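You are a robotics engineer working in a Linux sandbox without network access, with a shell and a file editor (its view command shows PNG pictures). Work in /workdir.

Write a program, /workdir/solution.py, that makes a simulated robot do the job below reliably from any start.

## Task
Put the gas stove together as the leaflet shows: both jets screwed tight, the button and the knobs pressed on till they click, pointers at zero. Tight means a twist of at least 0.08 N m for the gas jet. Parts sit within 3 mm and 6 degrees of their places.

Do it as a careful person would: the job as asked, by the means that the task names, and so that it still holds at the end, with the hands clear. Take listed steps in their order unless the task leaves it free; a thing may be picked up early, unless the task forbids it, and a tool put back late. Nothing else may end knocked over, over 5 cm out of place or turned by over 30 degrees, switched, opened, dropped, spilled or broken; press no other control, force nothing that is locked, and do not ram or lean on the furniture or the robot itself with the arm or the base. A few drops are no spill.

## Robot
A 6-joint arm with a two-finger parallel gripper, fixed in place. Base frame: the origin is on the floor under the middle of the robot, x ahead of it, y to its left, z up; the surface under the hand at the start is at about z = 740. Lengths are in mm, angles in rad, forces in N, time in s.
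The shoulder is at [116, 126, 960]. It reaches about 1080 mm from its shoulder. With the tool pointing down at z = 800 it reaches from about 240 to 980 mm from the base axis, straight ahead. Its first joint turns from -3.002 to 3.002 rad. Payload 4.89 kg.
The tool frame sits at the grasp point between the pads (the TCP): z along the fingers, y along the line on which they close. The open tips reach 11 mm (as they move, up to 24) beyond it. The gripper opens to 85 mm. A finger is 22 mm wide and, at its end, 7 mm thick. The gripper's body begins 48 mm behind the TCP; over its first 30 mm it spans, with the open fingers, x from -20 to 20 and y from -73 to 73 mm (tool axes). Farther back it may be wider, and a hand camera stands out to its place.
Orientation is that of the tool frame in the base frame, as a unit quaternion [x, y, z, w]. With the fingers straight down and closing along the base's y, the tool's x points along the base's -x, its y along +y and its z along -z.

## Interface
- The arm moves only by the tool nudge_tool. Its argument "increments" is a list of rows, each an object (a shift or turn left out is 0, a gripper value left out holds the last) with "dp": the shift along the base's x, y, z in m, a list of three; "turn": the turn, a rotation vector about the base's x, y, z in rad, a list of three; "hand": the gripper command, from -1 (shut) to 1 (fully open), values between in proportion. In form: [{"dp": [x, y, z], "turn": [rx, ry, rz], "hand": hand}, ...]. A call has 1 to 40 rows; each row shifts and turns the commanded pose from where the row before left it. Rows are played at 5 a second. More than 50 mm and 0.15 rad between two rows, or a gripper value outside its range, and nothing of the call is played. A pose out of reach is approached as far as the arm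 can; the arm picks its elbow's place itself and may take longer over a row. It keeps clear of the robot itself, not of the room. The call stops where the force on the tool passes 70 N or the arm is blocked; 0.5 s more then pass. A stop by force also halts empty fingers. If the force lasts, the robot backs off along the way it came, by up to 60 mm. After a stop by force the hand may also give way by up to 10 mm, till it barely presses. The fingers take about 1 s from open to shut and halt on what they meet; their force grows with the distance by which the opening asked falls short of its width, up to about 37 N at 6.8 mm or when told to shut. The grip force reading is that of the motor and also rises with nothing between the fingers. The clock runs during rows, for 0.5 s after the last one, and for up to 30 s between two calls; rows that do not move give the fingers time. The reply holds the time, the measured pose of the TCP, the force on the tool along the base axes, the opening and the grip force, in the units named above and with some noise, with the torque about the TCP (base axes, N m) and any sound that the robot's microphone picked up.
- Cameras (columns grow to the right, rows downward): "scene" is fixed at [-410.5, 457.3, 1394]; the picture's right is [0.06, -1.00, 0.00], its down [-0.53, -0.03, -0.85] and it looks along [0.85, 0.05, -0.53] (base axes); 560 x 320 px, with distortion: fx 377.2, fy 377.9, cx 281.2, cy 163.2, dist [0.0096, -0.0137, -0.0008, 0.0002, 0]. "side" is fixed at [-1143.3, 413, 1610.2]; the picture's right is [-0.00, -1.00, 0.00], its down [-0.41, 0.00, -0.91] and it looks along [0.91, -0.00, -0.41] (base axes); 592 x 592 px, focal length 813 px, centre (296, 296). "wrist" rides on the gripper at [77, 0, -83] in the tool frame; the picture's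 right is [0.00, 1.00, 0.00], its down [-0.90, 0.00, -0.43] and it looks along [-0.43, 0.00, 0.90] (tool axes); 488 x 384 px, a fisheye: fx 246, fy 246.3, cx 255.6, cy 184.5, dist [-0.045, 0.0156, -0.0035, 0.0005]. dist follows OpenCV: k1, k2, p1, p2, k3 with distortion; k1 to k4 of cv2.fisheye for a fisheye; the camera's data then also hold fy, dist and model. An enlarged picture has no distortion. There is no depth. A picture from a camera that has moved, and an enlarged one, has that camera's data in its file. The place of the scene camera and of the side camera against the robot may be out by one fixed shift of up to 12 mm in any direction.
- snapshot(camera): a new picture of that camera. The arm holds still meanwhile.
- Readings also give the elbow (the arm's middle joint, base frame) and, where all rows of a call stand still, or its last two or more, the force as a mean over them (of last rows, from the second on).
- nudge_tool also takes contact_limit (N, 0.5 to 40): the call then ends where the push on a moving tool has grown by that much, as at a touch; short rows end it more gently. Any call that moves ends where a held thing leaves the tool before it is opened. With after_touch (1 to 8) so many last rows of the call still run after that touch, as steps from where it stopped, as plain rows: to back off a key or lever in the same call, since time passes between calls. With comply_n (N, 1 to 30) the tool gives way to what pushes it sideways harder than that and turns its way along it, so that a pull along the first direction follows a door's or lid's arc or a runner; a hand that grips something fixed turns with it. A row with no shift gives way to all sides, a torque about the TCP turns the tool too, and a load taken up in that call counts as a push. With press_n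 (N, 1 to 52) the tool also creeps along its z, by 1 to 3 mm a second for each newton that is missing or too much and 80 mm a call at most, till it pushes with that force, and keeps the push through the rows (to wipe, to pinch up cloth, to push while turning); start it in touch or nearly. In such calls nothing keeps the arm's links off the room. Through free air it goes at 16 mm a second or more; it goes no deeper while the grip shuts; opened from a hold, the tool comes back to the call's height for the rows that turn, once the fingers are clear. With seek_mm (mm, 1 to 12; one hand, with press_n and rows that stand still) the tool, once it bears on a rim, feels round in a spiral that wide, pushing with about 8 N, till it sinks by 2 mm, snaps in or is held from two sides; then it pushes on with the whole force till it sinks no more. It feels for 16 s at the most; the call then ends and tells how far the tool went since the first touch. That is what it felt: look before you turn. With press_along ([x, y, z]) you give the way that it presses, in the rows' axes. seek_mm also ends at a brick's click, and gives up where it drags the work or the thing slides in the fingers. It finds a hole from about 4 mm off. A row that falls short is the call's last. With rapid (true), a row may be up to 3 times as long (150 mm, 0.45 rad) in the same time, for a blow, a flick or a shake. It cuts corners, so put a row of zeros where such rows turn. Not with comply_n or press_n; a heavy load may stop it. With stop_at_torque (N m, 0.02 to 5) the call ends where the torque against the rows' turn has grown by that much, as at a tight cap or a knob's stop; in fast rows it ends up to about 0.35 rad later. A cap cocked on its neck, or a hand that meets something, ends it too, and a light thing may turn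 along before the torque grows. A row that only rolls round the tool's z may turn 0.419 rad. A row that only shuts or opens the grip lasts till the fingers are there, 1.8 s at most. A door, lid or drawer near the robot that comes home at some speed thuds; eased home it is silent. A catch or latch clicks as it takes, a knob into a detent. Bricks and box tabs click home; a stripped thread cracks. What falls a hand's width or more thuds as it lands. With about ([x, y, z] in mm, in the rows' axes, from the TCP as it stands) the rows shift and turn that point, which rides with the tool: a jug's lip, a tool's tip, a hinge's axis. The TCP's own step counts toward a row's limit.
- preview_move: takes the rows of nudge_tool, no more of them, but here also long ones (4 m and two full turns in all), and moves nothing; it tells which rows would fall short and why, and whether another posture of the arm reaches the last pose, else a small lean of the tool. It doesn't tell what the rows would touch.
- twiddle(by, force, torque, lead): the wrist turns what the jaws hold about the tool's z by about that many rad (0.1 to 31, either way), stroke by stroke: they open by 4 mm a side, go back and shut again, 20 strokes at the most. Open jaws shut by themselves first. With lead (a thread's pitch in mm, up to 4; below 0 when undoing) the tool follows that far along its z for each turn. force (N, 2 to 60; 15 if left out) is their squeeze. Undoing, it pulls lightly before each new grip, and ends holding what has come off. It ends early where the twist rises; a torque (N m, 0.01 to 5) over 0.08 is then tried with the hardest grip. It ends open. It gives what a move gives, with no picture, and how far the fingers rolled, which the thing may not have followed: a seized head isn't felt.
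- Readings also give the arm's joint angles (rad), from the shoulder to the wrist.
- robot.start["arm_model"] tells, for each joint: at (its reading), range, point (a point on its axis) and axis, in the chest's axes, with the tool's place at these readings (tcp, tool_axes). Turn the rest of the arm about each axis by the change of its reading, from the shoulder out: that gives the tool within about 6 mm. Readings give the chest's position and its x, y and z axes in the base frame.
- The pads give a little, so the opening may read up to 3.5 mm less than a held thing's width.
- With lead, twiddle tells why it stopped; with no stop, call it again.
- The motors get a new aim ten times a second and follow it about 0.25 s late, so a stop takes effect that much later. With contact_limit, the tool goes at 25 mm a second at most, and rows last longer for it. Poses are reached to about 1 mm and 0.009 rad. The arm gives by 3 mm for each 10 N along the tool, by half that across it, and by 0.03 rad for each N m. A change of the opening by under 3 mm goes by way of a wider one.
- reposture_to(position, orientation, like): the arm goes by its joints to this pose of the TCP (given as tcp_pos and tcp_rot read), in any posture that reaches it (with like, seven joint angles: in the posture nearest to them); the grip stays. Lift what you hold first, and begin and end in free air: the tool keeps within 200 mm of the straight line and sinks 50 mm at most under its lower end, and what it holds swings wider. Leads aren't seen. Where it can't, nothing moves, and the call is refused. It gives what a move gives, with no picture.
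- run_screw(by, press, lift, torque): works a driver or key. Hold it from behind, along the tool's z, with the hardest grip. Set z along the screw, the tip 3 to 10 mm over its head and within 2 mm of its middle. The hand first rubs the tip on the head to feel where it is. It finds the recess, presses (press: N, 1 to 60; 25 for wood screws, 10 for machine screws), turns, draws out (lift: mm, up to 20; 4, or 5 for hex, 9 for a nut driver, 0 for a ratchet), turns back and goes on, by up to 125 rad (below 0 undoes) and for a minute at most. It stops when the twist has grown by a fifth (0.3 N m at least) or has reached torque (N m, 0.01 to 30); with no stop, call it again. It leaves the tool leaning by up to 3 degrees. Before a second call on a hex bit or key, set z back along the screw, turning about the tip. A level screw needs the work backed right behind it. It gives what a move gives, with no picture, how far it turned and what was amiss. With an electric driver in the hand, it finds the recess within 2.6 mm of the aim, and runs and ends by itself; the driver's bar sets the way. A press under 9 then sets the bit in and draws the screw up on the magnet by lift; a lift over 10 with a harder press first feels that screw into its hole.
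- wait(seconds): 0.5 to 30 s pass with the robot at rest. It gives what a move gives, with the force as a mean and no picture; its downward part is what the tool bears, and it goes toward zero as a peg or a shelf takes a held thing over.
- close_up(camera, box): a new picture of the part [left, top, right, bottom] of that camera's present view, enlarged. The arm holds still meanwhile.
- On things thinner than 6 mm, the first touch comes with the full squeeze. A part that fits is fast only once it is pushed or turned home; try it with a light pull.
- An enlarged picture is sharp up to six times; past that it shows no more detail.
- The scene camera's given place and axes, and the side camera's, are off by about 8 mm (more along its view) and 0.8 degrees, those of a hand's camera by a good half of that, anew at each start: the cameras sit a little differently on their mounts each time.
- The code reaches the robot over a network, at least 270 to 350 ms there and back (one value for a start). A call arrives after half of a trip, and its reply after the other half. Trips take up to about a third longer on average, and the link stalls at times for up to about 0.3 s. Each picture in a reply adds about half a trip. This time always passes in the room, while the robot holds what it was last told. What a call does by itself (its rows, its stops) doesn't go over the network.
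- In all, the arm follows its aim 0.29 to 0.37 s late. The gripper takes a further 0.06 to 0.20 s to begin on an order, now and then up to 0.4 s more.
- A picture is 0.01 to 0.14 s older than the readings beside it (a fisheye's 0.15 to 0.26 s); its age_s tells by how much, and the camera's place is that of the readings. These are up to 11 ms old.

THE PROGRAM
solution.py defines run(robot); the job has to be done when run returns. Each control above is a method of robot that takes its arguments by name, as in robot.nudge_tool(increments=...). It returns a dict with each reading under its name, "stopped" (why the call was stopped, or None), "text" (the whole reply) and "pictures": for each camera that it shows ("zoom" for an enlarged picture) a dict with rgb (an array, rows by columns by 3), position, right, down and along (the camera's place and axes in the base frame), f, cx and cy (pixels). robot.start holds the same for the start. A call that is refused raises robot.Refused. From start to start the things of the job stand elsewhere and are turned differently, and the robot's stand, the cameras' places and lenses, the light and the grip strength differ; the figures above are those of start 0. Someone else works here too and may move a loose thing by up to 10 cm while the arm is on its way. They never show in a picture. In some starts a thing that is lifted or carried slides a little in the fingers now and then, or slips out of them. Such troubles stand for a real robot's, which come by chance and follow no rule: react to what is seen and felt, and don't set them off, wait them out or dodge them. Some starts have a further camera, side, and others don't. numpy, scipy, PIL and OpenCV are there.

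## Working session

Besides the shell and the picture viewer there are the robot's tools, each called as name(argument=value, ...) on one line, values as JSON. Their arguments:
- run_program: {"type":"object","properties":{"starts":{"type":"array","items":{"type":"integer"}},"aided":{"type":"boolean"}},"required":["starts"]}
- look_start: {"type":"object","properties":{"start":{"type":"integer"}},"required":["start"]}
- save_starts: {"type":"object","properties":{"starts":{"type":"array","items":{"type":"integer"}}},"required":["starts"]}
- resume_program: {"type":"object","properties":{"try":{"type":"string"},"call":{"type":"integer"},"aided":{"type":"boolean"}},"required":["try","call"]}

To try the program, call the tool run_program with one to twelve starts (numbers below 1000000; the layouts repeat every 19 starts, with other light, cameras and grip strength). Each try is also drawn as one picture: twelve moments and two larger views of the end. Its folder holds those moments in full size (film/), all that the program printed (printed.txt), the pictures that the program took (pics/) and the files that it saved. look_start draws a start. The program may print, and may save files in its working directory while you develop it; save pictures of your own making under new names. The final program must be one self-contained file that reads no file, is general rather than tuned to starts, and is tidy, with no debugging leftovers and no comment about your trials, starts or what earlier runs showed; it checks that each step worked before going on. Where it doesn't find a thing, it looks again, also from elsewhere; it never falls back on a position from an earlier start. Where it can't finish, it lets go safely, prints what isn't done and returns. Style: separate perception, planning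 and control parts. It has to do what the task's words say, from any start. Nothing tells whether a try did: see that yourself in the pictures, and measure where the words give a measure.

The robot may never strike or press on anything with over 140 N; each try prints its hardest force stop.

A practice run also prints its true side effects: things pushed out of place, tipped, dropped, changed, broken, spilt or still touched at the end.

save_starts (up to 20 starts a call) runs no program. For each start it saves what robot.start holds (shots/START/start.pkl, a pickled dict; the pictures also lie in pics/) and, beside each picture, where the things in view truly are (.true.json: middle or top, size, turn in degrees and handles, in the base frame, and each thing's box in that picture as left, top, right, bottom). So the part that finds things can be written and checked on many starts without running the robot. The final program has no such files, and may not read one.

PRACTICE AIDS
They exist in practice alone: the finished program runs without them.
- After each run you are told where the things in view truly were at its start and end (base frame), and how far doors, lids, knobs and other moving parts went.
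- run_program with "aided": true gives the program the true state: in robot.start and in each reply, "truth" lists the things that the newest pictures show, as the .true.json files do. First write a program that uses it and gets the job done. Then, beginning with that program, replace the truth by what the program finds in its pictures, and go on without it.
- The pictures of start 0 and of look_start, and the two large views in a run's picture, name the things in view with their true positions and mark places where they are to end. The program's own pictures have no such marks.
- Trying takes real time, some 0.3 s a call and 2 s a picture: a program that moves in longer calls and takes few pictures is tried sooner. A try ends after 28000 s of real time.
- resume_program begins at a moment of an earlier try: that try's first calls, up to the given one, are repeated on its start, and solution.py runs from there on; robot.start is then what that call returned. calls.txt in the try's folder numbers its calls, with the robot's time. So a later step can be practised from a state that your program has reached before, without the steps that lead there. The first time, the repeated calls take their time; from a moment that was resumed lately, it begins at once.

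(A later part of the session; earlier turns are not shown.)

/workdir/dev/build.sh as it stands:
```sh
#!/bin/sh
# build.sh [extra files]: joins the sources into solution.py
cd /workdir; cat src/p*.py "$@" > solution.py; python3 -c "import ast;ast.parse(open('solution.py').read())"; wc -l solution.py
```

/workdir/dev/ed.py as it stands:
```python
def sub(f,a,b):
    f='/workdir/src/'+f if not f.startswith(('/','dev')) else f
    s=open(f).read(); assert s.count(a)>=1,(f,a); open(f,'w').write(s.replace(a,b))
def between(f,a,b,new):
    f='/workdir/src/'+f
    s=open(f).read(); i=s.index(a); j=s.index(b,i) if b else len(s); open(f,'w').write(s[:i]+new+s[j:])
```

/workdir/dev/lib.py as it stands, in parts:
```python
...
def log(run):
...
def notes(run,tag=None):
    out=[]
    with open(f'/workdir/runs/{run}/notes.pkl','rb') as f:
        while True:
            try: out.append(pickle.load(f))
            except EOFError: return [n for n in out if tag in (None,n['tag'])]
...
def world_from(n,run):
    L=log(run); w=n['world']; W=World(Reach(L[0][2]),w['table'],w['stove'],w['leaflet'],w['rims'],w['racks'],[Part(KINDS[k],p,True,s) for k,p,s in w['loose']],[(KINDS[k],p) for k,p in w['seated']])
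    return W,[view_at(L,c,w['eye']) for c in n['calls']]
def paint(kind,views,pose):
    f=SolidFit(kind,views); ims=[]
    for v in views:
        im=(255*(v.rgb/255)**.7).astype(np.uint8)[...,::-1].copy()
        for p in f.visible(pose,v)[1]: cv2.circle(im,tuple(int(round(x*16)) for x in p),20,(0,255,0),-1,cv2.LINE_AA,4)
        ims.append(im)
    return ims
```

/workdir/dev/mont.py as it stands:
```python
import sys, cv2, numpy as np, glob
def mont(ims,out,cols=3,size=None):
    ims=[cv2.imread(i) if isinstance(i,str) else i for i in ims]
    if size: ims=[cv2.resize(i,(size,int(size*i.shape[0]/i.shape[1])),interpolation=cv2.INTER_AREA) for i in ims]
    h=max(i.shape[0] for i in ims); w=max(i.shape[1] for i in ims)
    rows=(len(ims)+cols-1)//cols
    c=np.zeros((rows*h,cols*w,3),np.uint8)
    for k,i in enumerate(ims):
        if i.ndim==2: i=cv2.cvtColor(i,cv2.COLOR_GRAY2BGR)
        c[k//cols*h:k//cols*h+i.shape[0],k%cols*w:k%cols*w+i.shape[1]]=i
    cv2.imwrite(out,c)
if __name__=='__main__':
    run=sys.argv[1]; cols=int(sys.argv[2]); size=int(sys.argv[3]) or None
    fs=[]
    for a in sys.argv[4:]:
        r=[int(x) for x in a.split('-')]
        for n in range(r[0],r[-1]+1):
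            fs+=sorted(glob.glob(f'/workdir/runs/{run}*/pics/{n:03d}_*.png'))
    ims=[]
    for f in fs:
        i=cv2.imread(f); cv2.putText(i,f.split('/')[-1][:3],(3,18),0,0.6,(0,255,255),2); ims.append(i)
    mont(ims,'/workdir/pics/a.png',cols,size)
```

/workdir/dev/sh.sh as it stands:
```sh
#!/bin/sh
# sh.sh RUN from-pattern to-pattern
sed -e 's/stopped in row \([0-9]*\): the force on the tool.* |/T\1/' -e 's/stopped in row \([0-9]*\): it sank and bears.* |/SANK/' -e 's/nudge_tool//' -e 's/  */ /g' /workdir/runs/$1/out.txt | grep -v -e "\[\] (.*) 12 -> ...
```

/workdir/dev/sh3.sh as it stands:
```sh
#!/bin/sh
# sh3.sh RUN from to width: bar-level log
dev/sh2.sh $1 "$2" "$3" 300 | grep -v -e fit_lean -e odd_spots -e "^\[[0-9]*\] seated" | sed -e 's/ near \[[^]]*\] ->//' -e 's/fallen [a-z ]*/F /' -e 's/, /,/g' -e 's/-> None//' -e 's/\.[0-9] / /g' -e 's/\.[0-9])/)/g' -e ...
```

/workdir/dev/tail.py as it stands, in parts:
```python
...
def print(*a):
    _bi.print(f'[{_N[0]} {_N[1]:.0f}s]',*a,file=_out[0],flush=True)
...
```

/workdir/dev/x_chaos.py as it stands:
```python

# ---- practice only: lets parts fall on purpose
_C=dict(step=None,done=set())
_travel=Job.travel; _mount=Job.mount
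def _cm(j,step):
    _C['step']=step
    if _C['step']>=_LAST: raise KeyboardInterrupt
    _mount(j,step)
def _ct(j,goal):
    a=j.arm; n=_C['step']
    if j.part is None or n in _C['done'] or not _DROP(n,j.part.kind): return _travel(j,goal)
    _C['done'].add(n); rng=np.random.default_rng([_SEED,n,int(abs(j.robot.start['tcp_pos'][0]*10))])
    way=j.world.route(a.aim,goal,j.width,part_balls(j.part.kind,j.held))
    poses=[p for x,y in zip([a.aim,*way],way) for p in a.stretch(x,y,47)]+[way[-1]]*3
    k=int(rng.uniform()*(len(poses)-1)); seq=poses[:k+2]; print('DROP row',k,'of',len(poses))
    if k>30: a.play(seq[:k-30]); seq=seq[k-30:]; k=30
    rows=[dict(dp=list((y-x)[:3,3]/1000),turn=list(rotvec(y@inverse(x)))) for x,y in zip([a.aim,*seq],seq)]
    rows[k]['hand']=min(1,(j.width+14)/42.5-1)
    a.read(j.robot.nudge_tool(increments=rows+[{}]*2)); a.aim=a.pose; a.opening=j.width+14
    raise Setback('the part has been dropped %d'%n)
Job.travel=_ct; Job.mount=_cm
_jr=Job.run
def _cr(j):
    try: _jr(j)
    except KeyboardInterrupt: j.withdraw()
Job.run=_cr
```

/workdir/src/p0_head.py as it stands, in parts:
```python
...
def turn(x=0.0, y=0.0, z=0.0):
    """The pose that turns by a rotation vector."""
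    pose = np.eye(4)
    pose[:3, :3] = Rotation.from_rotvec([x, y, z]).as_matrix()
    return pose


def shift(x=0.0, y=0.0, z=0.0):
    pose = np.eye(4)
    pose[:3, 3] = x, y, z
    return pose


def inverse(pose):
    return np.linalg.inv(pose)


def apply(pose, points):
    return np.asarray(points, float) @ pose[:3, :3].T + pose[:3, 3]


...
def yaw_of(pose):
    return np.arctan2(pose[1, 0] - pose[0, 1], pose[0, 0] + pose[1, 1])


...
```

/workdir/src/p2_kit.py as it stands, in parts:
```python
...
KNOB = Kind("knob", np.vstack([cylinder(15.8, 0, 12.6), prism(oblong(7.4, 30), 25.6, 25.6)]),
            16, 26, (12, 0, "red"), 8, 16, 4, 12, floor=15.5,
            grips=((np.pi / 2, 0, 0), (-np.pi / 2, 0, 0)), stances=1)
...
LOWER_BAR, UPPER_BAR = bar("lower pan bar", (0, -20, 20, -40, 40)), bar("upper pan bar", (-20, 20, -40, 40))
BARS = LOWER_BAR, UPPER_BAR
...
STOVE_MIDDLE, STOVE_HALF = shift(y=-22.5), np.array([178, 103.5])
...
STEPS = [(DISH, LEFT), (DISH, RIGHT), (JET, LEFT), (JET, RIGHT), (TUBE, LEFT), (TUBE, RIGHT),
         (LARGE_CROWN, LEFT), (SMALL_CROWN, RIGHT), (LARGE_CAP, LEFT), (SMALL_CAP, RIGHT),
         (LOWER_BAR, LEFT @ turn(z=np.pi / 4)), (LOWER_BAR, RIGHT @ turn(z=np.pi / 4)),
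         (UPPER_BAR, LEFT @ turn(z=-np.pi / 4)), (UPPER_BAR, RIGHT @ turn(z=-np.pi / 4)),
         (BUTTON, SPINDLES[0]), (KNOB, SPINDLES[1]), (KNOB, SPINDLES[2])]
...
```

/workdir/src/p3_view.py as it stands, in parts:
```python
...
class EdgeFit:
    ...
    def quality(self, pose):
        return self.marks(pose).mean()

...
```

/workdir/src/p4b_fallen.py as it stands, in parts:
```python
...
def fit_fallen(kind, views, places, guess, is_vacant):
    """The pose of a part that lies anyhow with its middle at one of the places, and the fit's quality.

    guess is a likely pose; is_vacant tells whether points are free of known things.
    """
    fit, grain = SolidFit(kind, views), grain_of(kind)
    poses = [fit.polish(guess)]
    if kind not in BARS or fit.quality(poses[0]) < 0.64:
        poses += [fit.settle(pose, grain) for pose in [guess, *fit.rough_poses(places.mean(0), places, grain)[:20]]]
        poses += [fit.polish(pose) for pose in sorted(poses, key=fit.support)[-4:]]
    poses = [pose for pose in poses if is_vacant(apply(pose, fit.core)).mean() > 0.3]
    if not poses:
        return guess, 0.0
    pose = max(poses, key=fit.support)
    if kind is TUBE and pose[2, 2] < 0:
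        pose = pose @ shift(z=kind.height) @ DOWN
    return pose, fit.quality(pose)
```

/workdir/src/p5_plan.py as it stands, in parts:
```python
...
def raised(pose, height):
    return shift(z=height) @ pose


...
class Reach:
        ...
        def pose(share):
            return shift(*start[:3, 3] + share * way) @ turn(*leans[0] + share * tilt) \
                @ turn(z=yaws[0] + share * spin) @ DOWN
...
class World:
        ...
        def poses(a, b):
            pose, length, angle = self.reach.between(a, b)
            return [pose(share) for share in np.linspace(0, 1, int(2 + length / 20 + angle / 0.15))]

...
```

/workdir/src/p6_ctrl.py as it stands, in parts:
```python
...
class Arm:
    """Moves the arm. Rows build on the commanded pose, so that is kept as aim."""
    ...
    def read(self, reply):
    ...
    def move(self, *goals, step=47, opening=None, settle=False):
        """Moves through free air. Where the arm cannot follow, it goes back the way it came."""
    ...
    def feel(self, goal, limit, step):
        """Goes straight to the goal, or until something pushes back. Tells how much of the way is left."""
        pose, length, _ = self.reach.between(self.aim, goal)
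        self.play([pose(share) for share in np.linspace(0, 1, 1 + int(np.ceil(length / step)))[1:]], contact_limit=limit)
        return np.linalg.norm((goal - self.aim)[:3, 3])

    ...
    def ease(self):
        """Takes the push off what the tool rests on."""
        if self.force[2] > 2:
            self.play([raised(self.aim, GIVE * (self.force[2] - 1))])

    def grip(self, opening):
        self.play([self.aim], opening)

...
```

run_program(starts=[1,2,9,11], aided=true)

```text
start 1: the program ran to its end; ended at 1102 s after 320 calls; force stops 0; side effects: none; picture: runs/023_start1/film.png
truly, at the start (base frame, mm): gas stove body middle [587.0, -83.0, 775.0], turned -88.0 degrees; drip dish middle [702.0, 188.0, 749.0], turned -91.0 degrees; mixer tube middle [342.0, 151.0, 760.0], turned 127.0 degrees; large flame crown middle [405.0, -63.0, 752.0], turned 141.0 degrees; large burner cap middle [493.0, 284.0, 747.0], turned 96.0 degrees; lower pan bar middle [754.0, 295.0, 793.0], turned 13.0 degrees; upper pan bar middle [745.0, 334.0, 793.0], turned 13.0 degrees; drip dish middle [688.0, -360.0, 749.0], turned -96.0 degrees; mixer tube middle [575.0, -588.0, 760.0], turned -102.0 degrees; small flame crown middle [528.0, -456.0, 752.0], turned -75.0 degrees; small burner cap middle [346.0, -286.0, 747.0], turned 84.0 degrees; lower pan bar middle [680.0, -452.0, 793.0], turned 2.0 degrees; upper pan bar middle [682.0, -492.0, 793.0], turned 2.0 degrees; gas jet middle [338.0, 12.0, 748.0], turned -87.0 degrees; stove knob middle [492.0, 193.0, 753.0], turned -102.0 degrees; gas jet middle [407.0, -293.0, 748.0], turned 176.0 degrees
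truly, at the end (base frame, mm): gas stove body middle [587.0, -83.0, 775.0], turned -88.0 degrees; drip dish middle [701.0, 202.0, 749.0], turned -95.0 degrees; mixer tube middle [342.0, 151.0, 760.0], turned 127.0 degrees; large flame crown middle [405.0, -63.0, 752.0], turned 141.0 degrees; large burner cap middle [493.0, 284.0, 747.0], turned 96.0 degrees; lower pan bar middle [706.0, 172.0, 743.0], turned -2.0 degrees; upper pan bar middle [745.0, 334.0, 793.0], turned 13.0 degrees; drip dish middle [688.0, -360.0, 749.0], turned -96.0 degrees; mixer tube middle [575.0, -588.0, 760.0], turned -102.0 degrees; small flame crown middle [528.0, -456.0, 752.0], turned -75.0 degrees; small burner cap middle [346.0, -286.0, 747.0], turned 84.0 degrees; lower pan bar middle [680.0, -452.0, 793.0], turned 2.0 degrees; upper pan bar middle [682.0, -492.0, 793.0], turned 2.0 degrees; gas jet middle [338.0, 12.0, 748.0], turned -87.0 degrees; stove knob middle [503.0, 5.0, 803.0], turned -88.0 degrees; gas jet middle [407.0, -293.0, 748.0], turned 176.0 degrees

start 2: the program ran to its end; ended at 1143 s after 342 calls; force stops 0; side effects: none; picture: runs/023_start2/film.png
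truly, at the start (base frame, mm): gas stove body middle [573.0, 373.0, 775.0], turned -44.0 degrees; drip dish middle [338.0, 588.0, 749.0], turned -40.0 degrees; mixer tube middle [404.0, 294.0, 760.0], turned 12.0 degrees; large flame crown middle [111.0, 561.0, 752.0], turned 171.0 degrees; large burner cap middle [317.0, 347.0, 747.0], turned -156.0 degrees; lower pan bar middle [421.0, 759.0, 793.0], turned 37.0 degrees; upper pan bar middle [397.0, 791.0, 793.0], turned 37.0 degrees; drip dish middle [844.0, 255.0, 749.0], turned -45.0 degrees; mixer tube middle [542.0, 176.0, 760.0], turned -172.0 degrees; small flame crown middle [960.0, 44.0, 752.0], turned -150.0 degrees; small burner cap middle [634.0, 76.0, 747.0], turned -128.0 degrees; lower pan bar middle [841.0, 130.0, 793.0], turned 47.0 degrees; upper pan bar middle [871.0, 103.0, 793.0], turned 47.0 degrees; gas jet middle [353.0, 477.0, 748.0], turned 135.0 degrees; stove knob middle [171.0, 495.0, 753.0], turned -44.0 degrees; gas jet middle [474.0, 156.0, 748.0], turned 132.0 degrees
truly, at the end (base frame, mm): gas stove body middle [572.0, 373.0, 775.0], turned -44.0 degrees; drip dish middle [338.0, 588.0, 749.0], turned -40.0 degrees; mixer tube middle [404.0, 294.0, 760.0], turned 12.0 degrees; large flame crown middle [111.0, 561.0, 752.0], turned 171.0 degrees; large burner cap middle [317.0, 347.0, 747.0], turned -156.0 degrees; lower pan bar middle [420.0, 758.0, 793.0], turned 37.0 degrees; upper pan bar middle [397.0, 791.0, 793.0], turned 37.0 degrees; drip dish middle [844.0, 255.0, 749.0], turned -45.0 degrees; mixer tube middle [542.0, 176.0, 760.0], turned -172.0 degrees; small flame crown middle [960.0, 44.0, 752.0], turned -150.0 degrees; small burner cap middle [634.0,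 76.0, 747.0], turned -128.0 degrees; lower pan bar middle [841.0, 130.0, 793.0], turned 47.0 degrees; upper pan bar middle [871.0, 103.0, 793.0], turned 47.0 degrees; gas jet middle [353.0, 477.0, 748.0], turned 135.0 degrees; stove knob middle [451.0, 377.0, 803.0], turned -44.0 degrees; gas jet middle [474.0, 156.0, 748.0], turned 132.0 degrees

start 9: the program ran to its end; ended at 1198 s after 350 calls; force stops 0; side effects: none; picture: runs/023_start9/film.png
truly, at the start (base frame, mm): gas stove body middle [586.0, -79.0, 775.0], turned -92.0 degrees; drip dish middle [710.0, 185.0, 749.0], turned -90.0 degrees; mixer tube middle [376.0, -90.0, 760.0], turned -124.0 degrees; large flame crown middle [524.0, 202.0, 752.0], turned 153.0 degrees; large burner cap middle [429.0, 247.0, 747.0], turned -36.0 degrees; lower pan bar middle [745.0, 307.0, 793.0], turned 4.0 degrees; upper pan bar middle [742.0, 347.0, 793.0], turned 4.0 degrees; drip dish middle [687.0, -342.0, 749.0], turned -171.0 degrees; mixer tube middle [717.0, -561.0, 760.0], turned -72.0 degrees; small flame crown middle [515.0, -573.0, 752.0], turned 178.0 degrees; small burner cap middle [260.0, -323.0, 747.0], turned -55.0 degrees; lower pan bar middle [684.0, -438.0, 793.0], turned -3.0 degrees; upper pan bar middle [682.0, -478.0, 793.0], turned -3.0 degrees; gas jet middle [372.0, 93.0, 748.0], turned -37.0 degrees; stove knob middle [611.0, 175.0, 753.0], turned -35.0 degrees; gas jet middle [452.0, -310.0, 748.0], turned 164.0 degrees
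truly, at the end (base frame, mm): gas stove body middle [586.0, -79.0, 775.0], turned -92.0 degrees; drip dish middle [710.0, 185.0, 749.0], turned -90.0 degrees; mixer tube middle [376.0, -90.0, 760.0], turned -124.0 degrees; large flame crown middle [524.0, 202.0, 752.0], turned 153.0 degrees; large burner cap middle [429.0, 247.0, 747.0], turned -36.0 degrees; lower pan bar middle [603.0, 11.0, 834.0], turned -47.0 degrees; upper pan bar middle [603.0, 11.0, 834.0], turned 43.0 degrees; drip dish middle [687.0, -342.0, 749.0], turned -171.0 degrees; mixer tube middle [717.0, -561.0, 760.0], turned -72.0 degrees; small flame crown middle [515.0, -573.0, 752.0], turned 178.0 degrees; small burner cap middle [260.0, -323.0, 747.0], turned -55.0 degrees; lower pan bar middle [595.0, -171.0, 834.0], turned -47.0 degrees; upper pan bar middle [684.0, -477.0, 793.0], turned -3.0 degrees; gas jet middle [372.0, 93.0, 748.0], turned -37.0 degrees; stove knob middle [507.0, 14.0, 803.0], turned -92.0 degrees; gas jet middle [452.0, -310.0, 748.0], turned 164.0 degrees

start 11: the program ran to its end; ended at 1090 s after 317 calls; force stops 0; side effects: none; picture: runs/023_start11/film.png
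truly, at the start (base frame, mm): gas stove body middle [641.0, 66.0, 775.0], turned -89.0 degrees; drip dish middle [715.0, 334.0, 749.0], turned -86.0 degrees; mixer tube middle [409.0, 270.0, 760.0], turned -58.0 degrees; large flame crown middle [304.0, 188.0, 752.0], turned 150.0 degrees; large burner cap middle [542.0, 374.0, 747.0], turned -143.0 degrees; lower pan bar middle [621.0, 465.0, 793.0], turned 3.0 degrees; upper pan bar middle [619.0, 505.0, 793.0], turned 3.0 degrees; drip dish middle [710.0, -194.0, 749.0], turned -89.0 degrees; mixer tube middle [459.0, -62.0, 760.0], turned -83.0 degrees; small flame crown middle [421.0, 195.0, 752.0], turned -122.0 degrees; small burner cap middle [297.0, -318.0, 747.0], turned -143.0 degrees; lower pan bar middle [649.0, -309.0, 793.0], turned 5.0 degrees; upper pan bar middle [652.0, -349.0, 793.0], turned 5.0 degrees; gas jet middle [420.0, 134.0, 748.0], turned 102.0 degrees; stove knob middle [619.0, 350.0, 753.0], turned -78.0 degrees; gas jet middle [415.0, -174.0, 748.0], turned -22.0 degrees
truly, at the end (base frame, mm): gas stove body middle [641.0, 66.0, 775.0], turned -89.0 degrees; drip dish middle [719.0, 338.0, 749.0], turned -86.0 degrees; mixer tube middle [409.0, 270.0, 760.0], turned -58.0 degrees; large flame crown middle [304.0, 188.0, 752.0], turned 150.0 degrees; large burner cap middle [542.0, 374.0, 747.0], turned -143.0 degrees; lower pan bar middle [441.0, -360.0, 743.0], turned -120.0 degrees; upper pan bar middle [619.0, 505.0, 793.0], turned 3.0 degrees; drip dish middle [710.0, -194.0, 749.0], turned -89.0 degrees; mixer tube middle [459.0, -62.0, 760.0], turned -83.0 degrees; small flame crown middle [421.0, 195.0, 752.0], turned -122.0 degrees; small burner cap middle [297.0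, -318.0, 747.0], turned -143.0 degrees; lower pan bar middle [649.0, -309.0, 793.0], turned 5.0 degrees; upper pan bar middle [652.0, -349.0, 793.0], turned 5.0 degrees; gas jet middle [420.0, 134.0, 748.0], turned 102.0 degrees; stove knob middle [557.0, 154.0, 803.0], turned -89.0 degrees; gas jet middle [415.0, -174.0, 748.0], turned -22.0 degrees
```

```bash
cd /workdir; cat dev/sh2.sh; for s in 1 2; do echo "#### $s"; dev/sh3.sh 023_start$s 1 400 110 | head -70; done
```

```text
#!/bin/sh
# sh2.sh RUN from to width: short log
dev/sh.sh $1 "$2" "$3" 400 | grep -v -e "contact_limit" -e press_n -e twiddle -e fit_standing -e "== overview" -e "insert" -e "been dropped" -e "== set_down" | sed -e 's/ [0-9]*s\]/]/' -e 's/fit_held \([a-z ]*\) (.*) (\(.*\)) ->/held (\2) ->/' -e 's/fit_seated.*->/seated/' -e 's/\(== put_on [a-z ]*\).*/\1/' -e 's/pan //;s/flame //;s/burner //' -e 's/  */ /g'| cut -c1-${4:-150}
#### 1
[19] == put_on button 
[26] take  w 18 tool (439 -377 798 y-45 t0)
[30] held (0 0 28 y-45 t0) -> [(0 0 28 y-45 t0) 0.77] 
[33] click -> True over 0.0
[37] is_home -> True 
[37] == put_on knob 
[43] take  w 8 tool (493 191 810 y-10 t0)
[43] DROP row 10 of 13
[72] F [506,6,809] t16 q0.73 TRUE d[0,0,0] t16
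[81] F [506,6,810] t16 q0.74 TRUE d[0,0,1] t16
[81] == put_on knob 
[90] F [506,6,809] t15 q0.73 TRUE d[0,0,0] t16
[100] take  w 31 tool (514 8 857 y37 t3)
[110] F [346,-435,754] t0 q0.74 TRUE d[0,0,1] t0
[120] take  w 7 tool (345 -436 819 y-88 t0)
[123] held (0 -0 39 y90 t0) -> [(0 -0 39 y90 t0) 0.63] 
[127] click -> True over -0.0
[132] is_home -> True 
[132] == put_on knob 
[140] take  w 8 tool (523 -324 810 y-96 t0)
[140] DROP row 16 of 22
[168] F [510,-195,801] t9 q0.72 TRUE d[7,-200,-2] t0
[174] F [510,-195,801] t9 q0.71 TRUE d[7,-200,-2] t0
[174] == put_on knob 
[180] F [510,-195,801] t9 q0.71 TRUE d[7,-200,-2] t0
[189] take  w 31 tool (510 -202 852 y-56 t9)
[199] F [347,-434,753] t0 q0.75 TRUE d[-156,-439,-50] t0
[209] take  w 7 tool (346 -435 820 y148 t0)
[213] held (-0 0 40 y-90 t0) -> [(-0 0 40 y-90 t0) 0.61] 
[218] click -> True over -0.4
[223] is_home -> True 
[223] == put_on lower bar 
[231] {} z 881 F [-0.4,0.0,-0.1] w 0 | stopped in row 6: the held thing left the tool; the commanded pose is |
[231] the part has slipped out of the fingers
[256] F [755,294,793] t0 q0.66 TRUE d[1,-1,0] t0
[262] F [754,295,793] t0 q0.66 TRUE d[0,0,0] t0
[262] == put_on lower bar 
[268] F [754,294,793] t0 q0.66 TRUE d[0,-1,0] t0
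[277] take  w 5 tool (755 295 890 y13 t0)
[277] DROP row 6 of 16
[278] {} z 936 F [0.2,0.0,0.4] w 20 | | thud
[312] F [706,171,742] t89 q0.84 TRUE d[0,-1,-1] t90
[320] F [706,172,743] t90 q0.81 TRUE d[0,0,0] t90
[320] == put_on lower bar 
[320] WATCHDOG
#### 2
[21] == put_on button 
[29] take  w 18 tool (654 6 799 y0 t0)
[33] held (1 0 30 y0 t0) -> [(1 -0 30 y-0 t0) 0.76] 
[39] click -> True over -0.1
[45] is_home -> True 
[45] == put_on knob 
[54] take  w 8 tool (171 496 808 y44 t0)
[54] DROP row 9 of 16
[89] F [314,410,756] t88 q0.72 TRUE d[0,-1,0] t88
[98] F [315,411,756] t88 q0.72 TRUE d[1,0,0] t88
[98] == put_on knob 
[107] F [314,410,756] t88 q0.72 TRUE d[0,-1,0] t88
[117] take  w 31 tool (311 415 806 y109 t51)
[129] F [220,497,753] t0 q0.76 TRUE d[0,-1,0] t0
[139] the fingers did not shut on the knob
[140] == put_on knob 
[146] F [242,498,763] t118 q0.03 TRUE d[-44,-8,10] t0
[146] the knob is not where it was seen
[177] F [286,505,753] t0 q0.74 TRUE d[0,-1,0] t0
[189] take  w 8 tool (285 505 819 y60 t0)
[192] held (-0 0 40 y-90 t0) -> [(-0 0 40 y-90 t0) 0.49] 
[197] click -> True over -0.3
[202] is_home -> True 
[202] == put_on knob 
[209] take  w 8 tool (757 131 811 y43 t27)
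[209] DROP row 3 of 14
[241] F [765,139,753] t1 q0.71 TRUE d[314,-238,-50] t0
[247] F [765,139,753] t1 q0.70 TRUE d[314,-238,-50] t0
[247] == put_on knob 
[254] F [765,139,753] t1 q0.71 TRUE d[314,-238,-50] t0
[265] take  w 8 tool (757 131 822 y-137 t27)
[269] held (-9 0 43 y-90 t27) -> [(-9 0 48 y-90 t19) 0.57] 
[275] click -> False over -3.7
[278] held (-9 0 48 y-90 t19) -> [(-9 0 48 y-90 t19) 0.54] 
[283] click -> False over -3.6
[283] the knob does not go home
[289] == put_on knob 
[297] F [219,499,753] t0 q0.75 TRUE d[-232,122,-50] t0
[308] take  w 7 tool (222 502 821 y58 t14)
[311] held (-4 -0 41 y-90 t13) -> [(-4 0 41 y-90 t13) 0.50] 
[316] click -> True over 0.0
[321] is_home -> True 
[321] == put_on lower bar 
[332] take  w 6 tool (422 759 880 y37 t0)
[332] DROP row 1 of 16
[342] WATCHDOG
```

```bash
cd /workdir; for s in 9 11; do echo "#### $s"; dev/sh3.sh 023_start$s 37 400 100 | grep -v -e "is_home -> True" -e "click -> True" -e "\] held" | head -70; done; grep fallen runs/023_start*/out.txt | awk '{print $NF}' | tr '\n' ' '
```

```text
#### 9
[110] take  w 8 tool (515 -358 809 y-52 t0)
[110] DROP row 23 of 26
[136] F [501,-166,804] t0 q0.77 TRUE d[-7,-180,1] t0
[142] F [501,-166,804] t0 q0.76 TRUE d[-7,-180,1] t0
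[142] == put_on knob 
[151] F [501,-166,804] t0 q0.76 TRUE d[-7,-180,1] t0
[164] take  w 8 tool (500 -166 871 y-4 t0)
[176] == put_on lower bar 
[183] take  w 5 tool (744 306 880 y4 t0)
[183] DROP row 2 of 16
[210] F [746,307,793] t0 q0.67 TRUE d[0,0,0] t0
[219] F [746,307,793] t0 q0.65 TRUE d[0,0,0] t0
[219] == put_on lower bar 
[228] F [746,307,793] t0 q0.65 TRUE d[0,0,0] t0
[239] take  w 6 tool (746 305 890 y4 t0)
[244] seat -> True over 0.1
[253] == put_on lower bar 
[260] take  w 5 tool (683 -437 880 y-3 t0)
[264] seat -> True over 0.2
[273] == put_on upper bar 
[280] take  w 6 tool (702 343 881 y4 t0)
[287] seat -> True over 0.3
[297] == put_on upper bar 
[303] take  w 6 tool (662 -476 880 y-3 t0)
[303] DROP row 3 of 16
[329] F [684,-483,793] t7 q0.42 TRUE d[0,-6,0] t0
[335] F [684,-477,793] t0 q0.64 TRUE d[0,0,0] t0
[341] F [684,-477,793] t0 q0.66 TRUE d[0,0,0] t0
[341] == put_on upper bar 
[347] F [684,-477,793] t0 q0.65 TRUE d[0,0,0] t0
[350] WATCHDOG
#### 11
[143] == put_on knob 
[150] take  w 8 tool (584 -225 808 y-7 t0)
[150] DROP row 6 of 14
[151] {} z 869 F [0.4,0.4,0.0] w 21 | | thud
[179] F [577,-157,753] t1 q0.68 TRUE d[20,-311,-50] t0
[187] F [577,-157,753] t1 q0.72 TRUE d[20,-311,-50] t0
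[187] == put_on knob 
[195] F [577,-157,753] t0 q0.72 TRUE d[20,-311,-50] t0
[207] take  w 8 tool (576 -156 820 y176 t0)
[219] == put_on lower bar 
[227] take  w 6 tool (621 463 880 y3 t0)
[227] DROP row 6 of 16
[228] {} z 937 F [-0.2,-0.3,0.3] w 19 | | thud
[261] F [587,292,742] t90 q0.72 TRUE d[0,1,-1] t90
[270] F [587,292,743] t90 q0.74 TRUE d[0,1,0] t90
[270] == put_on lower bar 
[279] F [587,292,742] t90 q0.75 TRUE d[0,1,-1] t90
[288] the fingers met something on their way to the lower bar
[289] == put_on lower bar 
[295] F [587,292,742] t90 q0.75 TRUE d[0,1,-1] t90
[305] take  w 12 tool (517 272 805 y96 t8)
[317] F [441,-359,743] t90 q0.87 TRUE d[0,1,0] t90
[317] WATCHDOG
53s 36s 34s 34s 35s 26s 37s 39s 0s 0s 1s 65s 1s 40s 35s 33s 34s 34s 28s 37s 40s 75s 1s 1s 1s 55s 38s 36s 34s 35s 34s 31s 42s 34s 39s 33s 40s 36s 35s 36s 31s 35s 1s 1s 1s 72s 1s 1s 1s 
```

```bash
cd /workdir; python3 - <<'EOF'
exec(open('/workdir/dev/ed.py').read())
sub('p4b_fallen.py','if kind not in BARS or fit.quality(poses[0]) < 0.64:','if kind not in (KNOB, *BARS) or fit.quality(poses[0]) < 0.64:')
sub('dev/x_chaos.py',"k=int(rng.uniform()*(len(poses)-1))","k=int(rng.uniform(*globals().get('_WHEN',(0,1)))*(len(poses)-1))")
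EOF
cat > dev/c3.py <<'EOF'
_LAST=4; _SEED=4; _WATCH=1100; _WHEN=(0.35,0.6)
STEPS[:]=STEPS[10:14]+STEPS[14:]+STEPS[:10]
_DROP=lambda n,kind: True
EOF
sed -n '/^\[28[0-9] /p' runs/023_start11/out.txt | cut -c1-220
dev/build.sh dev/state.py dev/x_chaos.py dev/c3.py dev/tail.py
```

```text
[288 989s]       nudge_tool {'contact_limit': 5} z 775.8 F [0.8, 0.8, 1.0] w 23.6 | stopped in row 7: the force on the tool changed by as much as was aske | 
[288 989s] the fingers met something on their way to the lower pan bar
[289 991s] == put_on lower pan bar (-90.0 0.0 0.0 y45.0 t0.0)
2273 solution.py
```

run_program(starts=[11,15], aided=true)

```text
start 11: the program ran to its end; ended at 774 s after 242 calls; force stops 0; side effects: none; picture: runs/024_start11/film.png
truly, at the start (base frame, mm): gas stove body middle [641.0, 66.0, 775.0], turned -89.0 degrees; drip dish middle [715.0, 334.0, 749.0], turned -86.0 degrees; mixer tube middle [409.0, 270.0, 760.0], turned -58.0 degrees; large flame crown middle [304.0, 188.0, 752.0], turned 150.0 degrees; large burner cap middle [542.0, 374.0, 747.0], turned -143.0 degrees; lower pan bar middle [621.0, 465.0, 793.0], turned 3.0 degrees; upper pan bar middle [619.0, 505.0, 793.0], turned 3.0 degrees; drip dish middle [710.0, -194.0, 749.0], turned -89.0 degrees; mixer tube middle [459.0, -62.0, 760.0], turned -83.0 degrees; small flame crown middle [421.0, 195.0, 752.0], turned -122.0 degrees; small burner cap middle [297.0, -318.0, 747.0], turned -143.0 degrees; lower pan bar middle [649.0, -309.0, 793.0], turned 5.0 degrees; upper pan bar middle [652.0, -349.0, 793.0], turned 5.0 degrees; gas jet middle [420.0, 134.0, 748.0], turned 102.0 degrees; stove knob middle [619.0, 350.0, 753.0], turned -78.0 degrees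; gas jet middle [415.0, -174.0, 748.0], turned -22.0 degrees
truly, at the end (base frame, mm): gas stove body middle [641.0, 66.0, 775.0], turned -89.0 degrees; drip dish middle [722.0, 336.0, 749.0], turned -87.0 degrees; mixer tube middle [409.0, 270.0, 760.0], turned -58.0 degrees; large flame crown middle [304.0, 188.0, 752.0], turned 150.0 degrees; large burner cap middle [542.0, 374.0, 747.0], turned -143.0 degrees; lower pan bar middle [652.0, 154.0, 834.0], turned -44.0 degrees; upper pan bar middle [619.0, 505.0, 793.0], turned 3.0 degrees; drip dish middle [710.0, -194.0, 749.0], turned -89.0 degrees; mixer tube middle [459.0, -62.0, 760.0], turned -83.0 degrees; small flame crown middle [421.0, 195.0, 752.0], turned -122.0 degrees; small burner cap middle [297.0, -318.0, 747.0], turned -143.0 degrees; lower pan bar middle [474.0, 158.0, 743.0], turned -89.0 degrees; upper pan bar middle [652.0, -349.0, 793.0], turned 5.0 degrees; gas jet middle [420.0, 134.0, 748.0], turned 102.0 degrees; stove knob middle [637.0, 309.0, 753.0], turned 72.0 degrees; gas jet middle [415.0, -174.0, 748.0], turned -22.0 degrees

start 15: the program ran to its end; ended at 809 s after 256 calls; force stops 0; side effects: none; picture: runs/024_start15/film.png
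truly, at the start (base frame, mm): gas stove body middle [636.0, -394.0, 775.0], turned -135.0 degrees; drip dish middle [923.0, -291.0, 749.0], turned -141.0 degrees; mixer tube middle [458.0, -357.0, 760.0], turned 67.0 degrees; large flame crown middle [581.0, -202.0, 752.0], turned -145.0 degrees; large burner cap middle [682.0, -40.0, 747.0], turned -85.0 degrees; lower pan bar middle [935.0, -176.0, 793.0], turned -45.0 degrees; upper pan bar middle [963.0, -148.0, 793.0], turned -45.0 degrees; drip dish middle [541.0, -675.0, 749.0], turned -135.0 degrees; mixer tube middle [346.0, -294.0, 760.0], turned 123.0 degrees; small flame crown middle [160.0, -625.0, 752.0], turned -164.0 degrees; small burner cap middle [192.0, -490.0, 747.0], turned 59.0 degrees; lower pan bar middle [445.0, -763.0, 793.0], turned -35.0 degrees; upper pan bar middle [422.0, -796.0, 793.0], turned -35.0 degrees; gas jet middle [610.0, -135.0, 748.0], turned -55.0 degrees; stove knob middle [794.0, -94.0, 753.0], turned -3.0 degrees; gas jet middle [420.0, -386.0, 748.0], turned 179.0 degrees
truly, at the end (base frame, mm): gas stove body middle [636.0, -394.0, 775.0], turned -135.0 degrees; drip dish middle [925.0, -290.0, 749.0], turned -145.0 degrees; mixer tube middle [458.0, -357.0, 760.0], turned 67.0 degrees; large flame crown middle [581.0, -202.0, 752.0], turned -145.0 degrees; large burner cap middle [682.0, -40.0, 747.0], turned -85.0 degrees; lower pan bar middle [574.0, -209.0, 743.0], turned 46.0 degrees; upper pan bar middle [963.0, -148.0, 793.0], turned -45.0 degrees; drip dish middle [541.0, -675.0, 749.0], turned -135.0 degrees; mixer tube middle [346.0, -294.0, 760.0], turned 123.0 degrees; small flame crown middle [160.0, -625.0, 752.0], turned -164.0 degrees;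 small burner cap middle [192.0, -490.0, 747.0], turned 59.0 degrees; lower pan bar middle [712.0, -340.0, 834.0], turned 90.0 degrees; upper pan bar middle [422.0, -796.0, 793.0], turned -35.0 degrees; gas jet middle [542.0, -71.0, 748.0], turned -174.0 degrees; stove knob middle [794.0, -94.0, 753.0], turned -3.0 degrees; gas jet middle [420.0, -386.0, 748.0], turned 179.0 degrees
```

```bash
cd /workdir; for s in 11 15; do echo "#### $s"; dev/sh3.sh 024_start$s 15 900 100 | grep -v -e "is_home -> True" -e "\] held" | head -70; done
```

```text
#### 11
[62] F [671,323,755] t80 q0.82 TRUE d[0,1,0] t80
[69] F [671,323,755] t80 q0.84 TRUE d[0,1,0] t80
[69] == put_on lower bar 
[76] F [671,323,755] t80 q0.84 TRUE d[0,1,0] t80
[87] take  w 12 tool (597 326 811 y74 t9)
[101] F [626,248,787] t6 q0.67 TRUE d[0,0,0] t7
[111] take  w 6 tool (627 238 885 y1 t6)
[116] seat -> True over -0.0
[127] == put_on lower bar 
[136] take  w 5 tool (650 -307 882 y5 t0)
[136] DROP row 7 of 16
[137] {} z 942 F [0.1,-0.5,0.2] w 20 | | thud
[169] F [635,-175,752] t90 q0.74 TRUE d[0,0,-1] t90
[177] F [635,-175,753] t89 q0.76 TRUE d[0,0,0] t90
[177] == put_on lower bar 
[186] F [635,-175,753] t89 q0.77 TRUE d[0,0,0] t90
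[196] take  w 11 tool (561 -164 808 y93 t26)
[210] F [503,170,737] t71 q0.46 TRUE d[29,12,-6] t90
[210] the lower bar is not where it was seen
[235] F [687,549,722] t33 q0.54 TRUE d[35,395,-112] t2
[242] WATCHDOG
#### 15
[27] DROP row 6 of 15
[58] F [827,-218,756] t109 q0.78 TRUE d[0,0,-1] t107
[67] F [827,-218,757] t109 q0.84 TRUE d[0,0,0] t107
[67] == put_on lower bar 
[76] F [827,-218,757] t109 q0.83 TRUE d[0,0,0] t107
[84] the fingers met something on their way to the lower bar
[85] == put_on lower bar 
[91] F [830,-218,758] t109 q0.84 TRUE d[0,0,0] t108
[99] the fingers met something on their way to the lower bar
[100] == put_on lower bar 
[109] F [832,-218,758] t110 q0.84 TRUE d[0,0,0] t109
[118] the fingers met something on their way to the lower bar
[119] == put_on lower bar 
[126] F [835,-217,759] t111 q0.84 TRUE d[0,0,0] t109
[137] take  w 11 tool (785 -160 807 y-160 t42)
[150] F [581,-216,750] t69 q0.41 TRUE d[7,-7,7] t90
[150] the lower bar is not where it was seen
[175] take  w 6 tool (445 -763 879 y145 t0)
[180] seat -> True over 0.1
[189] == put_on lower bar 
[239] F [574,-209,743] t90 q0.76 TRUE d[0,0,0] t90
[248] F [574,-209,742] t90 q0.87 TRUE d[0,0,-1] t90
[256] WATCHDOG
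```

```bash
cd /workdir; awk '/== set_down/{c=9} c&&c--' runs/024_start11/out.txt runs/024_start15/out.txt | cut -c1-175; cat > /tmp/k.py <<'EOF'
exec(open('/workdir/dev/lib.py').read())
ims=[]
for run,call in (('024_start11',101),('024_start11',210),('024_start15',150)):
    n=[n for n in notes(run,'fallen') if n['call']==call][0]
    W,views=world_from(n,run); ims+=paint(LOWER_BAR,views[:2],n['guess'])
mont(ims,'pics/a.png',3,400)
EOF
python3 /tmp/k.py
```

```text
[87 254s] == set_down 
[89 266s]       nudge_tool {'contact_limit': 3} z 810.9 F [0.0, -0.2, 0.1] w 12.2 | stopped in row 27: the force on the tool changed by as much as was ask | 
[91 271s]       nudge_tool {'contact_limit': 2.5} z 814.3 F [0.1, 0.3, -1.5] w 12.2 | stopped in row 15: the force on the tool changed by as much as was ask | 
[92 273s]       nudge_tool {'contact_limit': 3} z 810.8 F [-0.2, 0.5, 0.4] w 12.2 | stopped in row 5: the force on the tool changed by as much as was aske | 
[101 300s]   fallen lower pan bar near [626, 248, 811] -> [626, 248, 787] t6 q0.67 TRUE d[0, 0, 0] t7 1s
[111 324s]   take  -> None w 6.0 tool (627.7 238.2 885.0 y1.1 t6.2)
[116 337s]       nudge_tool {'contact_limit': 3} z 890.7 F [0.5, -0.1, -2.4] w 6.0 | stopped in row 18: the force on the tool changed by as much as was ask | 
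[116 337s]   insert  -> None feet [[-73.7, -0.1, -0.0], [74.3, -0.0, -0.3]]
[116 337s]   seat  -> True over -0.0
[196 578s] == set_down 
[198 592s]       nudge_tool {'contact_limit': 3} z 807.8 F [-0.3, 0.0, 0.9] w 11.8 | stopped in row 28: the force on the tool changed by as much as was ask | 
[200 597s]       nudge_tool {'contact_limit': 2.5} z 810.2 F [0.3, 0.2, -1.7] w 11.8 | stopped in row 15: the force on the tool changed by as much as was ask | 
[201 599s]       nudge_tool {'contact_limit': 3} z 807.5 F [0.3, 0.0, 2.2] w 11.8 | stopped in row 5: the force on the tool changed by as much as was aske | 
[210 626s]   fallen lower pan bar near [526, 154, 815] -> [503, 170, 737] t71 q0.46 TRUE d[29, 12, -6] t90 59s
[210 626s] the lower pan bar is not where it was seen
[210 626s] == overview 
[229 685s]   fit_standing lower pan bar [] (650.1 -347.2 745.8 y5.9 t0.0) 12 -> [(651.9 -348.2 745.8 y5.1 t0.0) 0.90] 
[229 685s]   fit_standing lower pan bar [] (616.4 499.9 745.8 y-177.1 t0.0) 12 -> [(618.2 498.7 745.8 y-177.1 t0.0) 0.71] 
[137 436s] == set_down 
[139 450s]       nudge_tool {'contact_limit': 3} z 811.7 F [-0.2, -0.3, 0.0] w 11.8 | stopped in row 27: the force on the tool changed by as much as was ask | 
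[141 455s]       nudge_tool {'contact_limit': 2.5} z 812.7 F [-0.8, 0.5, -1.8] w 11.8 | stopped in row 15: the force on the tool changed by as much as was ask | 
[142 457s]       nudge_tool {'contact_limit': 3} z 811.8 F [0.2, 0.0, 0.2] w 11.8 | stopped in row 4: the force on the tool changed by as much as was aske | 
[150 485s]   fallen lower pan bar near [619, -248, 813] -> [581, -216, 750] t69 q0.41 TRUE d[7, -7, 7] t90 46s
[150 485s] the lower pan bar is not where it was seen
[150 485s] == overview 
[168 542s]   fit_standing lower pan bar [] (959.6 -148.5 745.7 y136.4 t0.0) 12 -> [(964.3 -147.0 745.7 y135.2 t0.0) 0.79] 
[168 542s]   fit_standing lower pan bar [] (449.0 -760.7 745.7 y145.4 t0.0) 12 -> [(445.3 -763.0 745.7 y145.1 t0.0) 0.80] 
```

View /workdir/pics/a.png

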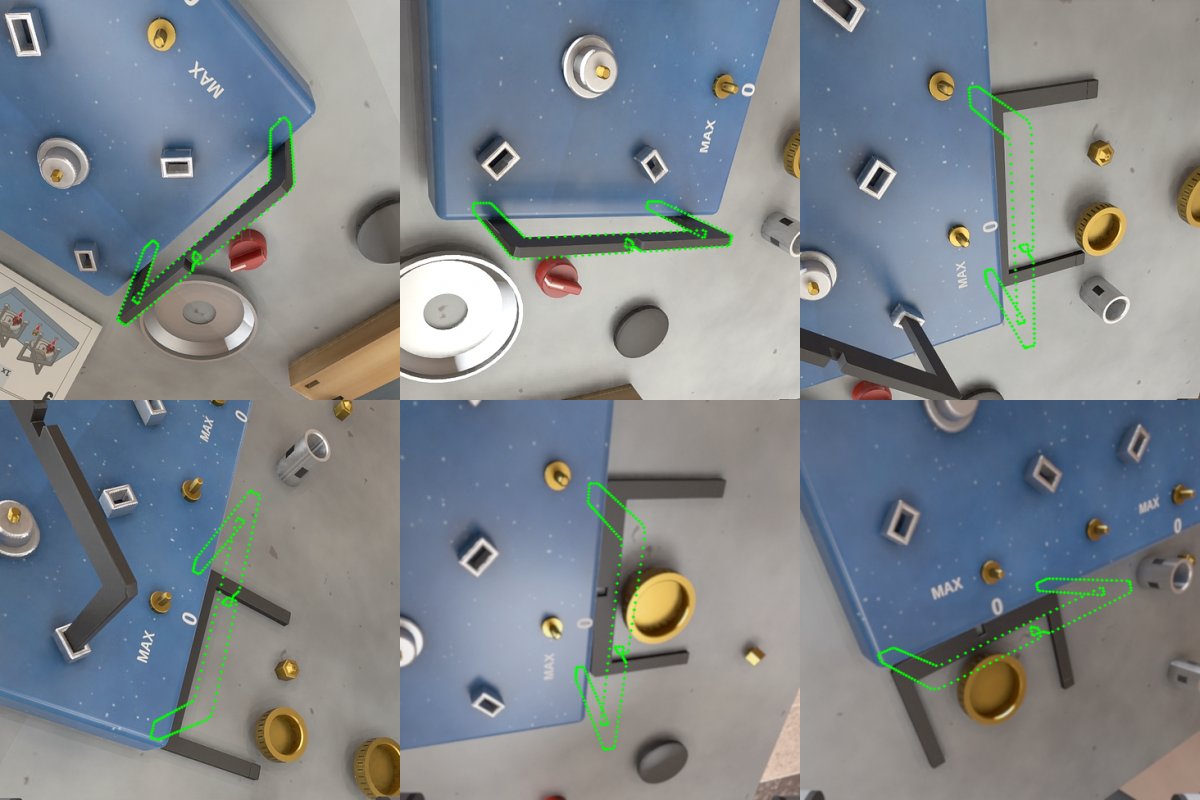

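```bash
cd /workdir; sed -n '196,203p' runs/024_start11/calls.txt | cut -c1-100; cat > /tmp/k.py <<'EOF'
exec(open('/workdir/dev/lib.py').read())
for run,c in (('024_start11',197),('024_start15',138),('024_start11',88)):
    L=log(run); n=notes(run,'fallen')[0]; st=n['world']['stove']@STOVE_MIDDLE
    print(run,'stove',st[:3,3].round(1),np.degrees(yaw_of(st)).round(2))
    for k in range(c,c+7):
        r=L[k][2]; p=shift(*r['tcp_pos']); p[:3,:3]=Rotation.from_quat(r['tcp_rot']).as_matrix(); q=inverse(st)@p
        print(k,L[k][0],q[:3,3].round(1),'z',q[:3,2].round(2),r['wrist_force'],r['wrist_torque'],r['width'],r.get('heard'))
EOF
python3 /tmp/k.py
```

```text
196 578.4 s nudge_tool
197 585.3 s nudge_tool
198 591.7 s nudge_tool
199 593.2 s nudge_tool
200 597.3 s nudge_tool
201 599.1 s nudge_tool
202 600.2 s nudge_tool
203 601.8 s nudge_tool
024_start11 stove [631.9  65.6 785.8] -88.71
197 nudge_tool [-160.6 -151.7   82.7] z [-0.    0.85 -0.53] [0.3, 0.5, -2.4] [0.15, 0.08, 0.03] 11.8 None
198 nudge_tool [-162.1 -151.2   22. ] z [-0.    0.85 -0.53] [-0.3, 0.0, 0.9] [0.09, 0.0, -0.02] 11.8 None
199 nudge_tool [-161.6 -148.    24.3] z [-0.    0.85 -0.53] [0.1, -0.9, -1.3] [0.11, 0.07, 0.0] 11.8 None
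200 nudge_tool [-160.4 -128.5   24.4] z [-0.    0.85 -0.53] [0.3, 0.2, -1.7] [0.08, 0.04, 0.03] 11.8 None
201 nudge_tool [-160.6 -128.7   21.7] z [-0.01  0.85 -0.53] [0.3, 0.0, 2.2] [0.05, 0.01, 0.05] 11.8 None
202 nudge_tool [-161.7 -128.3   23.1] z [-0.01  0.85 -0.53] [-1.9, 0.4, -1.8] [0.12, 0.08, -0.05] 11.8 None
203 nudge_tool [-160.9 -128.    23.4] z [-0.01  0.85 -0.53] [-0.4, -0.3, 1.7] [-0.04, 0.01, -0.01] 24.4 None
024_start15 stove [ 629.8 -387.6  785.7] -135.43
138 nudge_tool [ -20.4 -142.7   86.7] z [ 0.    0.89 -0.46] [-0.3, 0.0, -2.6] [-0.07, 0.11, 0.01] 11.8 None
139 nudge_tool [ -19.9 -143.1   26. ] z [-0.    0.89 -0.46] [-0.2, -0.3, 0.0] [-0.03, 0.02, 0.0] 11.8 None
140 nudge_tool [ -19.5 -140.8   28.4] z [ 0.    0.89 -0.46] [0.3, 0.1, -1.2] [-0.09, 0.12, -0.03] 11.8 None
141 nudge_tool [ -19.4 -122.1   27. ] z [-0.    0.89 -0.46] [-0.8, 0.5, -1.8] [-0.05, 0.09, 0.12] 11.8 None
142 nudge_tool [ -19.4 -122.2   26.1] z [-0.    0.89 -0.46] [0.2, 0.0, 0.2] [-0.02, -0.03, 0.04] 11.8 None
143 nudge_tool [ -19.4 -122.2   26.1] z [-0.    0.89 -0.46] [0.0, 0.1, 0.4] [0.02, -0.01, 0.03] 23.7 None
144 nudge_tool [ -20.2 -153.1   42.9] z [-0.    0.89 -0.46] [0.0, 0.1, 0.2] [0.01, -0.02, 0.03] 23.7 None
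024_start11 stove [631.9  65.6 785.8] -88.71
88 nudge_tool [-216.2  -71.7   85.2] z [ 0.91  0.   -0.41] [-1.4, -0.1, -2.4] [0.02, 0.15, -0.02] 12.2 None
89 nudge_tool [-215.9  -70.4   25.1] z [ 0.91  0.01 -0.41] [0.0, -0.2, 0.1] [0.06, 0.05, 0.04] 12.2 None
90 nudge_tool [-213.3  -71.7   28. ] z [ 0.91  0.   -0.41] [0.6, -0.1, -1.7] [0.08, 0.13, 0.03] 12.2 None
91 nudge_tool [-195.7  -71.5   28.5] z [ 0.91  0.   -0.41] [0.1, 0.3, -1.5] [0.04, 0.11, 0.01] 12.2 None
92 nudge_tool [-196.   -72.8   25. ] z [ 0.91  0.01 -0.41] [-0.2, 0.5, 0.4] [0.04, 0.0, 0.09] 12.2 None
93 nudge_tool [-195.2  -72.1   24.7] z [ 0.92  0.   -0.4 ] [-0.4, -0.3, 0.1] [0.03, 0.01, 0.03] 24.4 None
94 nudge_tool [-227.1  -72.4   39.2] z [ 0.92  0.   -0.4 ] [0.5, 0.3, 1.3] [0.01, -0.03, 0.02] 24.4 None
```

```bash
cd /workdir; cat > dev/x_down.py <<'EOF'
def run(robot):
    a=Arm(robot); a.opening=0; st=shift(631.9,65.6,785.8)@turn(z=np.radians(-88.71)); out=open('out.txt','w')
    def show(tag):
        ts=[t for t in robot.snapshot(camera='scene')['truth'] if 'lower pan bar' in t['name']]
        t=min(ts,key=lambda t:np.linalg.norm(np.array(t['centre'])-a.pose[:3,3]))
        print(tag,'bar',apply(inverse(st),t['centre']).round(1),'tilt',t['tilt'],'yaw',t['yaw'],'size',t['size'],'tcp',apply(inverse(st),a.pose[:3,3]).round(1),a.force,file=out,flush=True)
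    aside=-20*st[:3,1]
    show('held'); a.feel(raised(a.aim,-68),3,2.5); show('down')
    a.ease(); a.feel(raised(shift(*-0.1*aside)@a.aim,2),5,1); show('up')
    a.feel(shift(*-1.1*aside)@a.aim,2.5,1.5); show('wall')
    a.feel(raised(a.aim,-8),3,1.5); show('down')
    a.ease(); show('eased'); a.grip(24); show('open'); a.move(a.aim@shift(z=-35),step=10); show('back')
EOF
dev/build.sh dev/x_down.py
```

```text
2149 solution.py
```

resume_program(try="024_start11", call=197, aided=true)

```text
start 11: the program ran to its end; ended at 601 s after 14 calls; force stops 0; side effects: none; picture: runs/025_start11/film.png
truly, at the start (base frame, mm): gas stove body middle [641.0, 66.0, 775.0], turned -89.0 degrees; drip dish middle [715.0, 334.0, 749.0], turned -86.0 degrees; mixer tube middle [409.0, 270.0, 760.0], turned -58.0 degrees; large flame crown middle [304.0, 188.0, 752.0], turned 150.0 degrees; large burner cap middle [542.0, 374.0, 747.0], turned -143.0 degrees; lower pan bar middle [621.0, 465.0, 793.0], turned 3.0 degrees; upper pan bar middle [619.0, 505.0, 793.0], turned 3.0 degrees; drip dish middle [710.0, -194.0, 749.0], turned -89.0 degrees; mixer tube middle [459.0, -62.0, 760.0], turned -83.0 degrees; small flame crown middle [421.0, 195.0, 752.0], turned -122.0 degrees; small burner cap middle [297.0, -318.0, 747.0], turned -143.0 degrees; lower pan bar middle [649.0, -309.0, 793.0], turned 5.0 degrees; upper pan bar middle [652.0, -349.0, 793.0], turned 5.0 degrees; gas jet middle [420.0, 134.0, 748.0], turned 102.0 degrees; stove knob middle [619.0, 350.0, 753.0], turned -78.0 degrees; gas jet middle [415.0, -174.0, 748.0], turned -22.0 degrees
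truly, at the end (base frame, mm): gas stove body middle [641.0, 65.0, 775.0], turned -89.0 degrees; drip dish middle [716.0, 335.0, 749.0], turned -86.0 degrees; mixer tube middle [409.0, 270.0, 760.0], turned -58.0 degrees; large flame crown middle [304.0, 188.0, 752.0], turned 150.0 degrees; large burner cap middle [542.0, 374.0, 747.0], turned -143.0 degrees; lower pan bar middle [664.0, 317.0, 753.0], turned -18.0 degrees; upper pan bar middle [619.0, 505.0, 793.0], turned 3.0 degrees; drip dish middle [710.0, -199.0, 749.0], turned -87.0 degrees; mixer tube middle [459.0, -62.0, 760.0], turned -83.0 degrees; small flame crown middle [421.0, 195.0, 752.0], turned -122.0 degrees; small burner cap middle [297.0, -318.0, 747.0], turned -143.0 degrees; lower pan bar middle [637.0, -202.0, 757.0], turned 5.0 degrees; upper pan bar middle [653.0, -352.0, 793.0], turned 5.0 degrees; gas jet middle [420.0, 134.0, 748.0], turned 102.0 degrees; stove knob middle [622.0, 343.0, 753.0], turned -80.0 degrees; gas jet middle [415.0, -174.0, 748.0], turned -22.0 degrees
```

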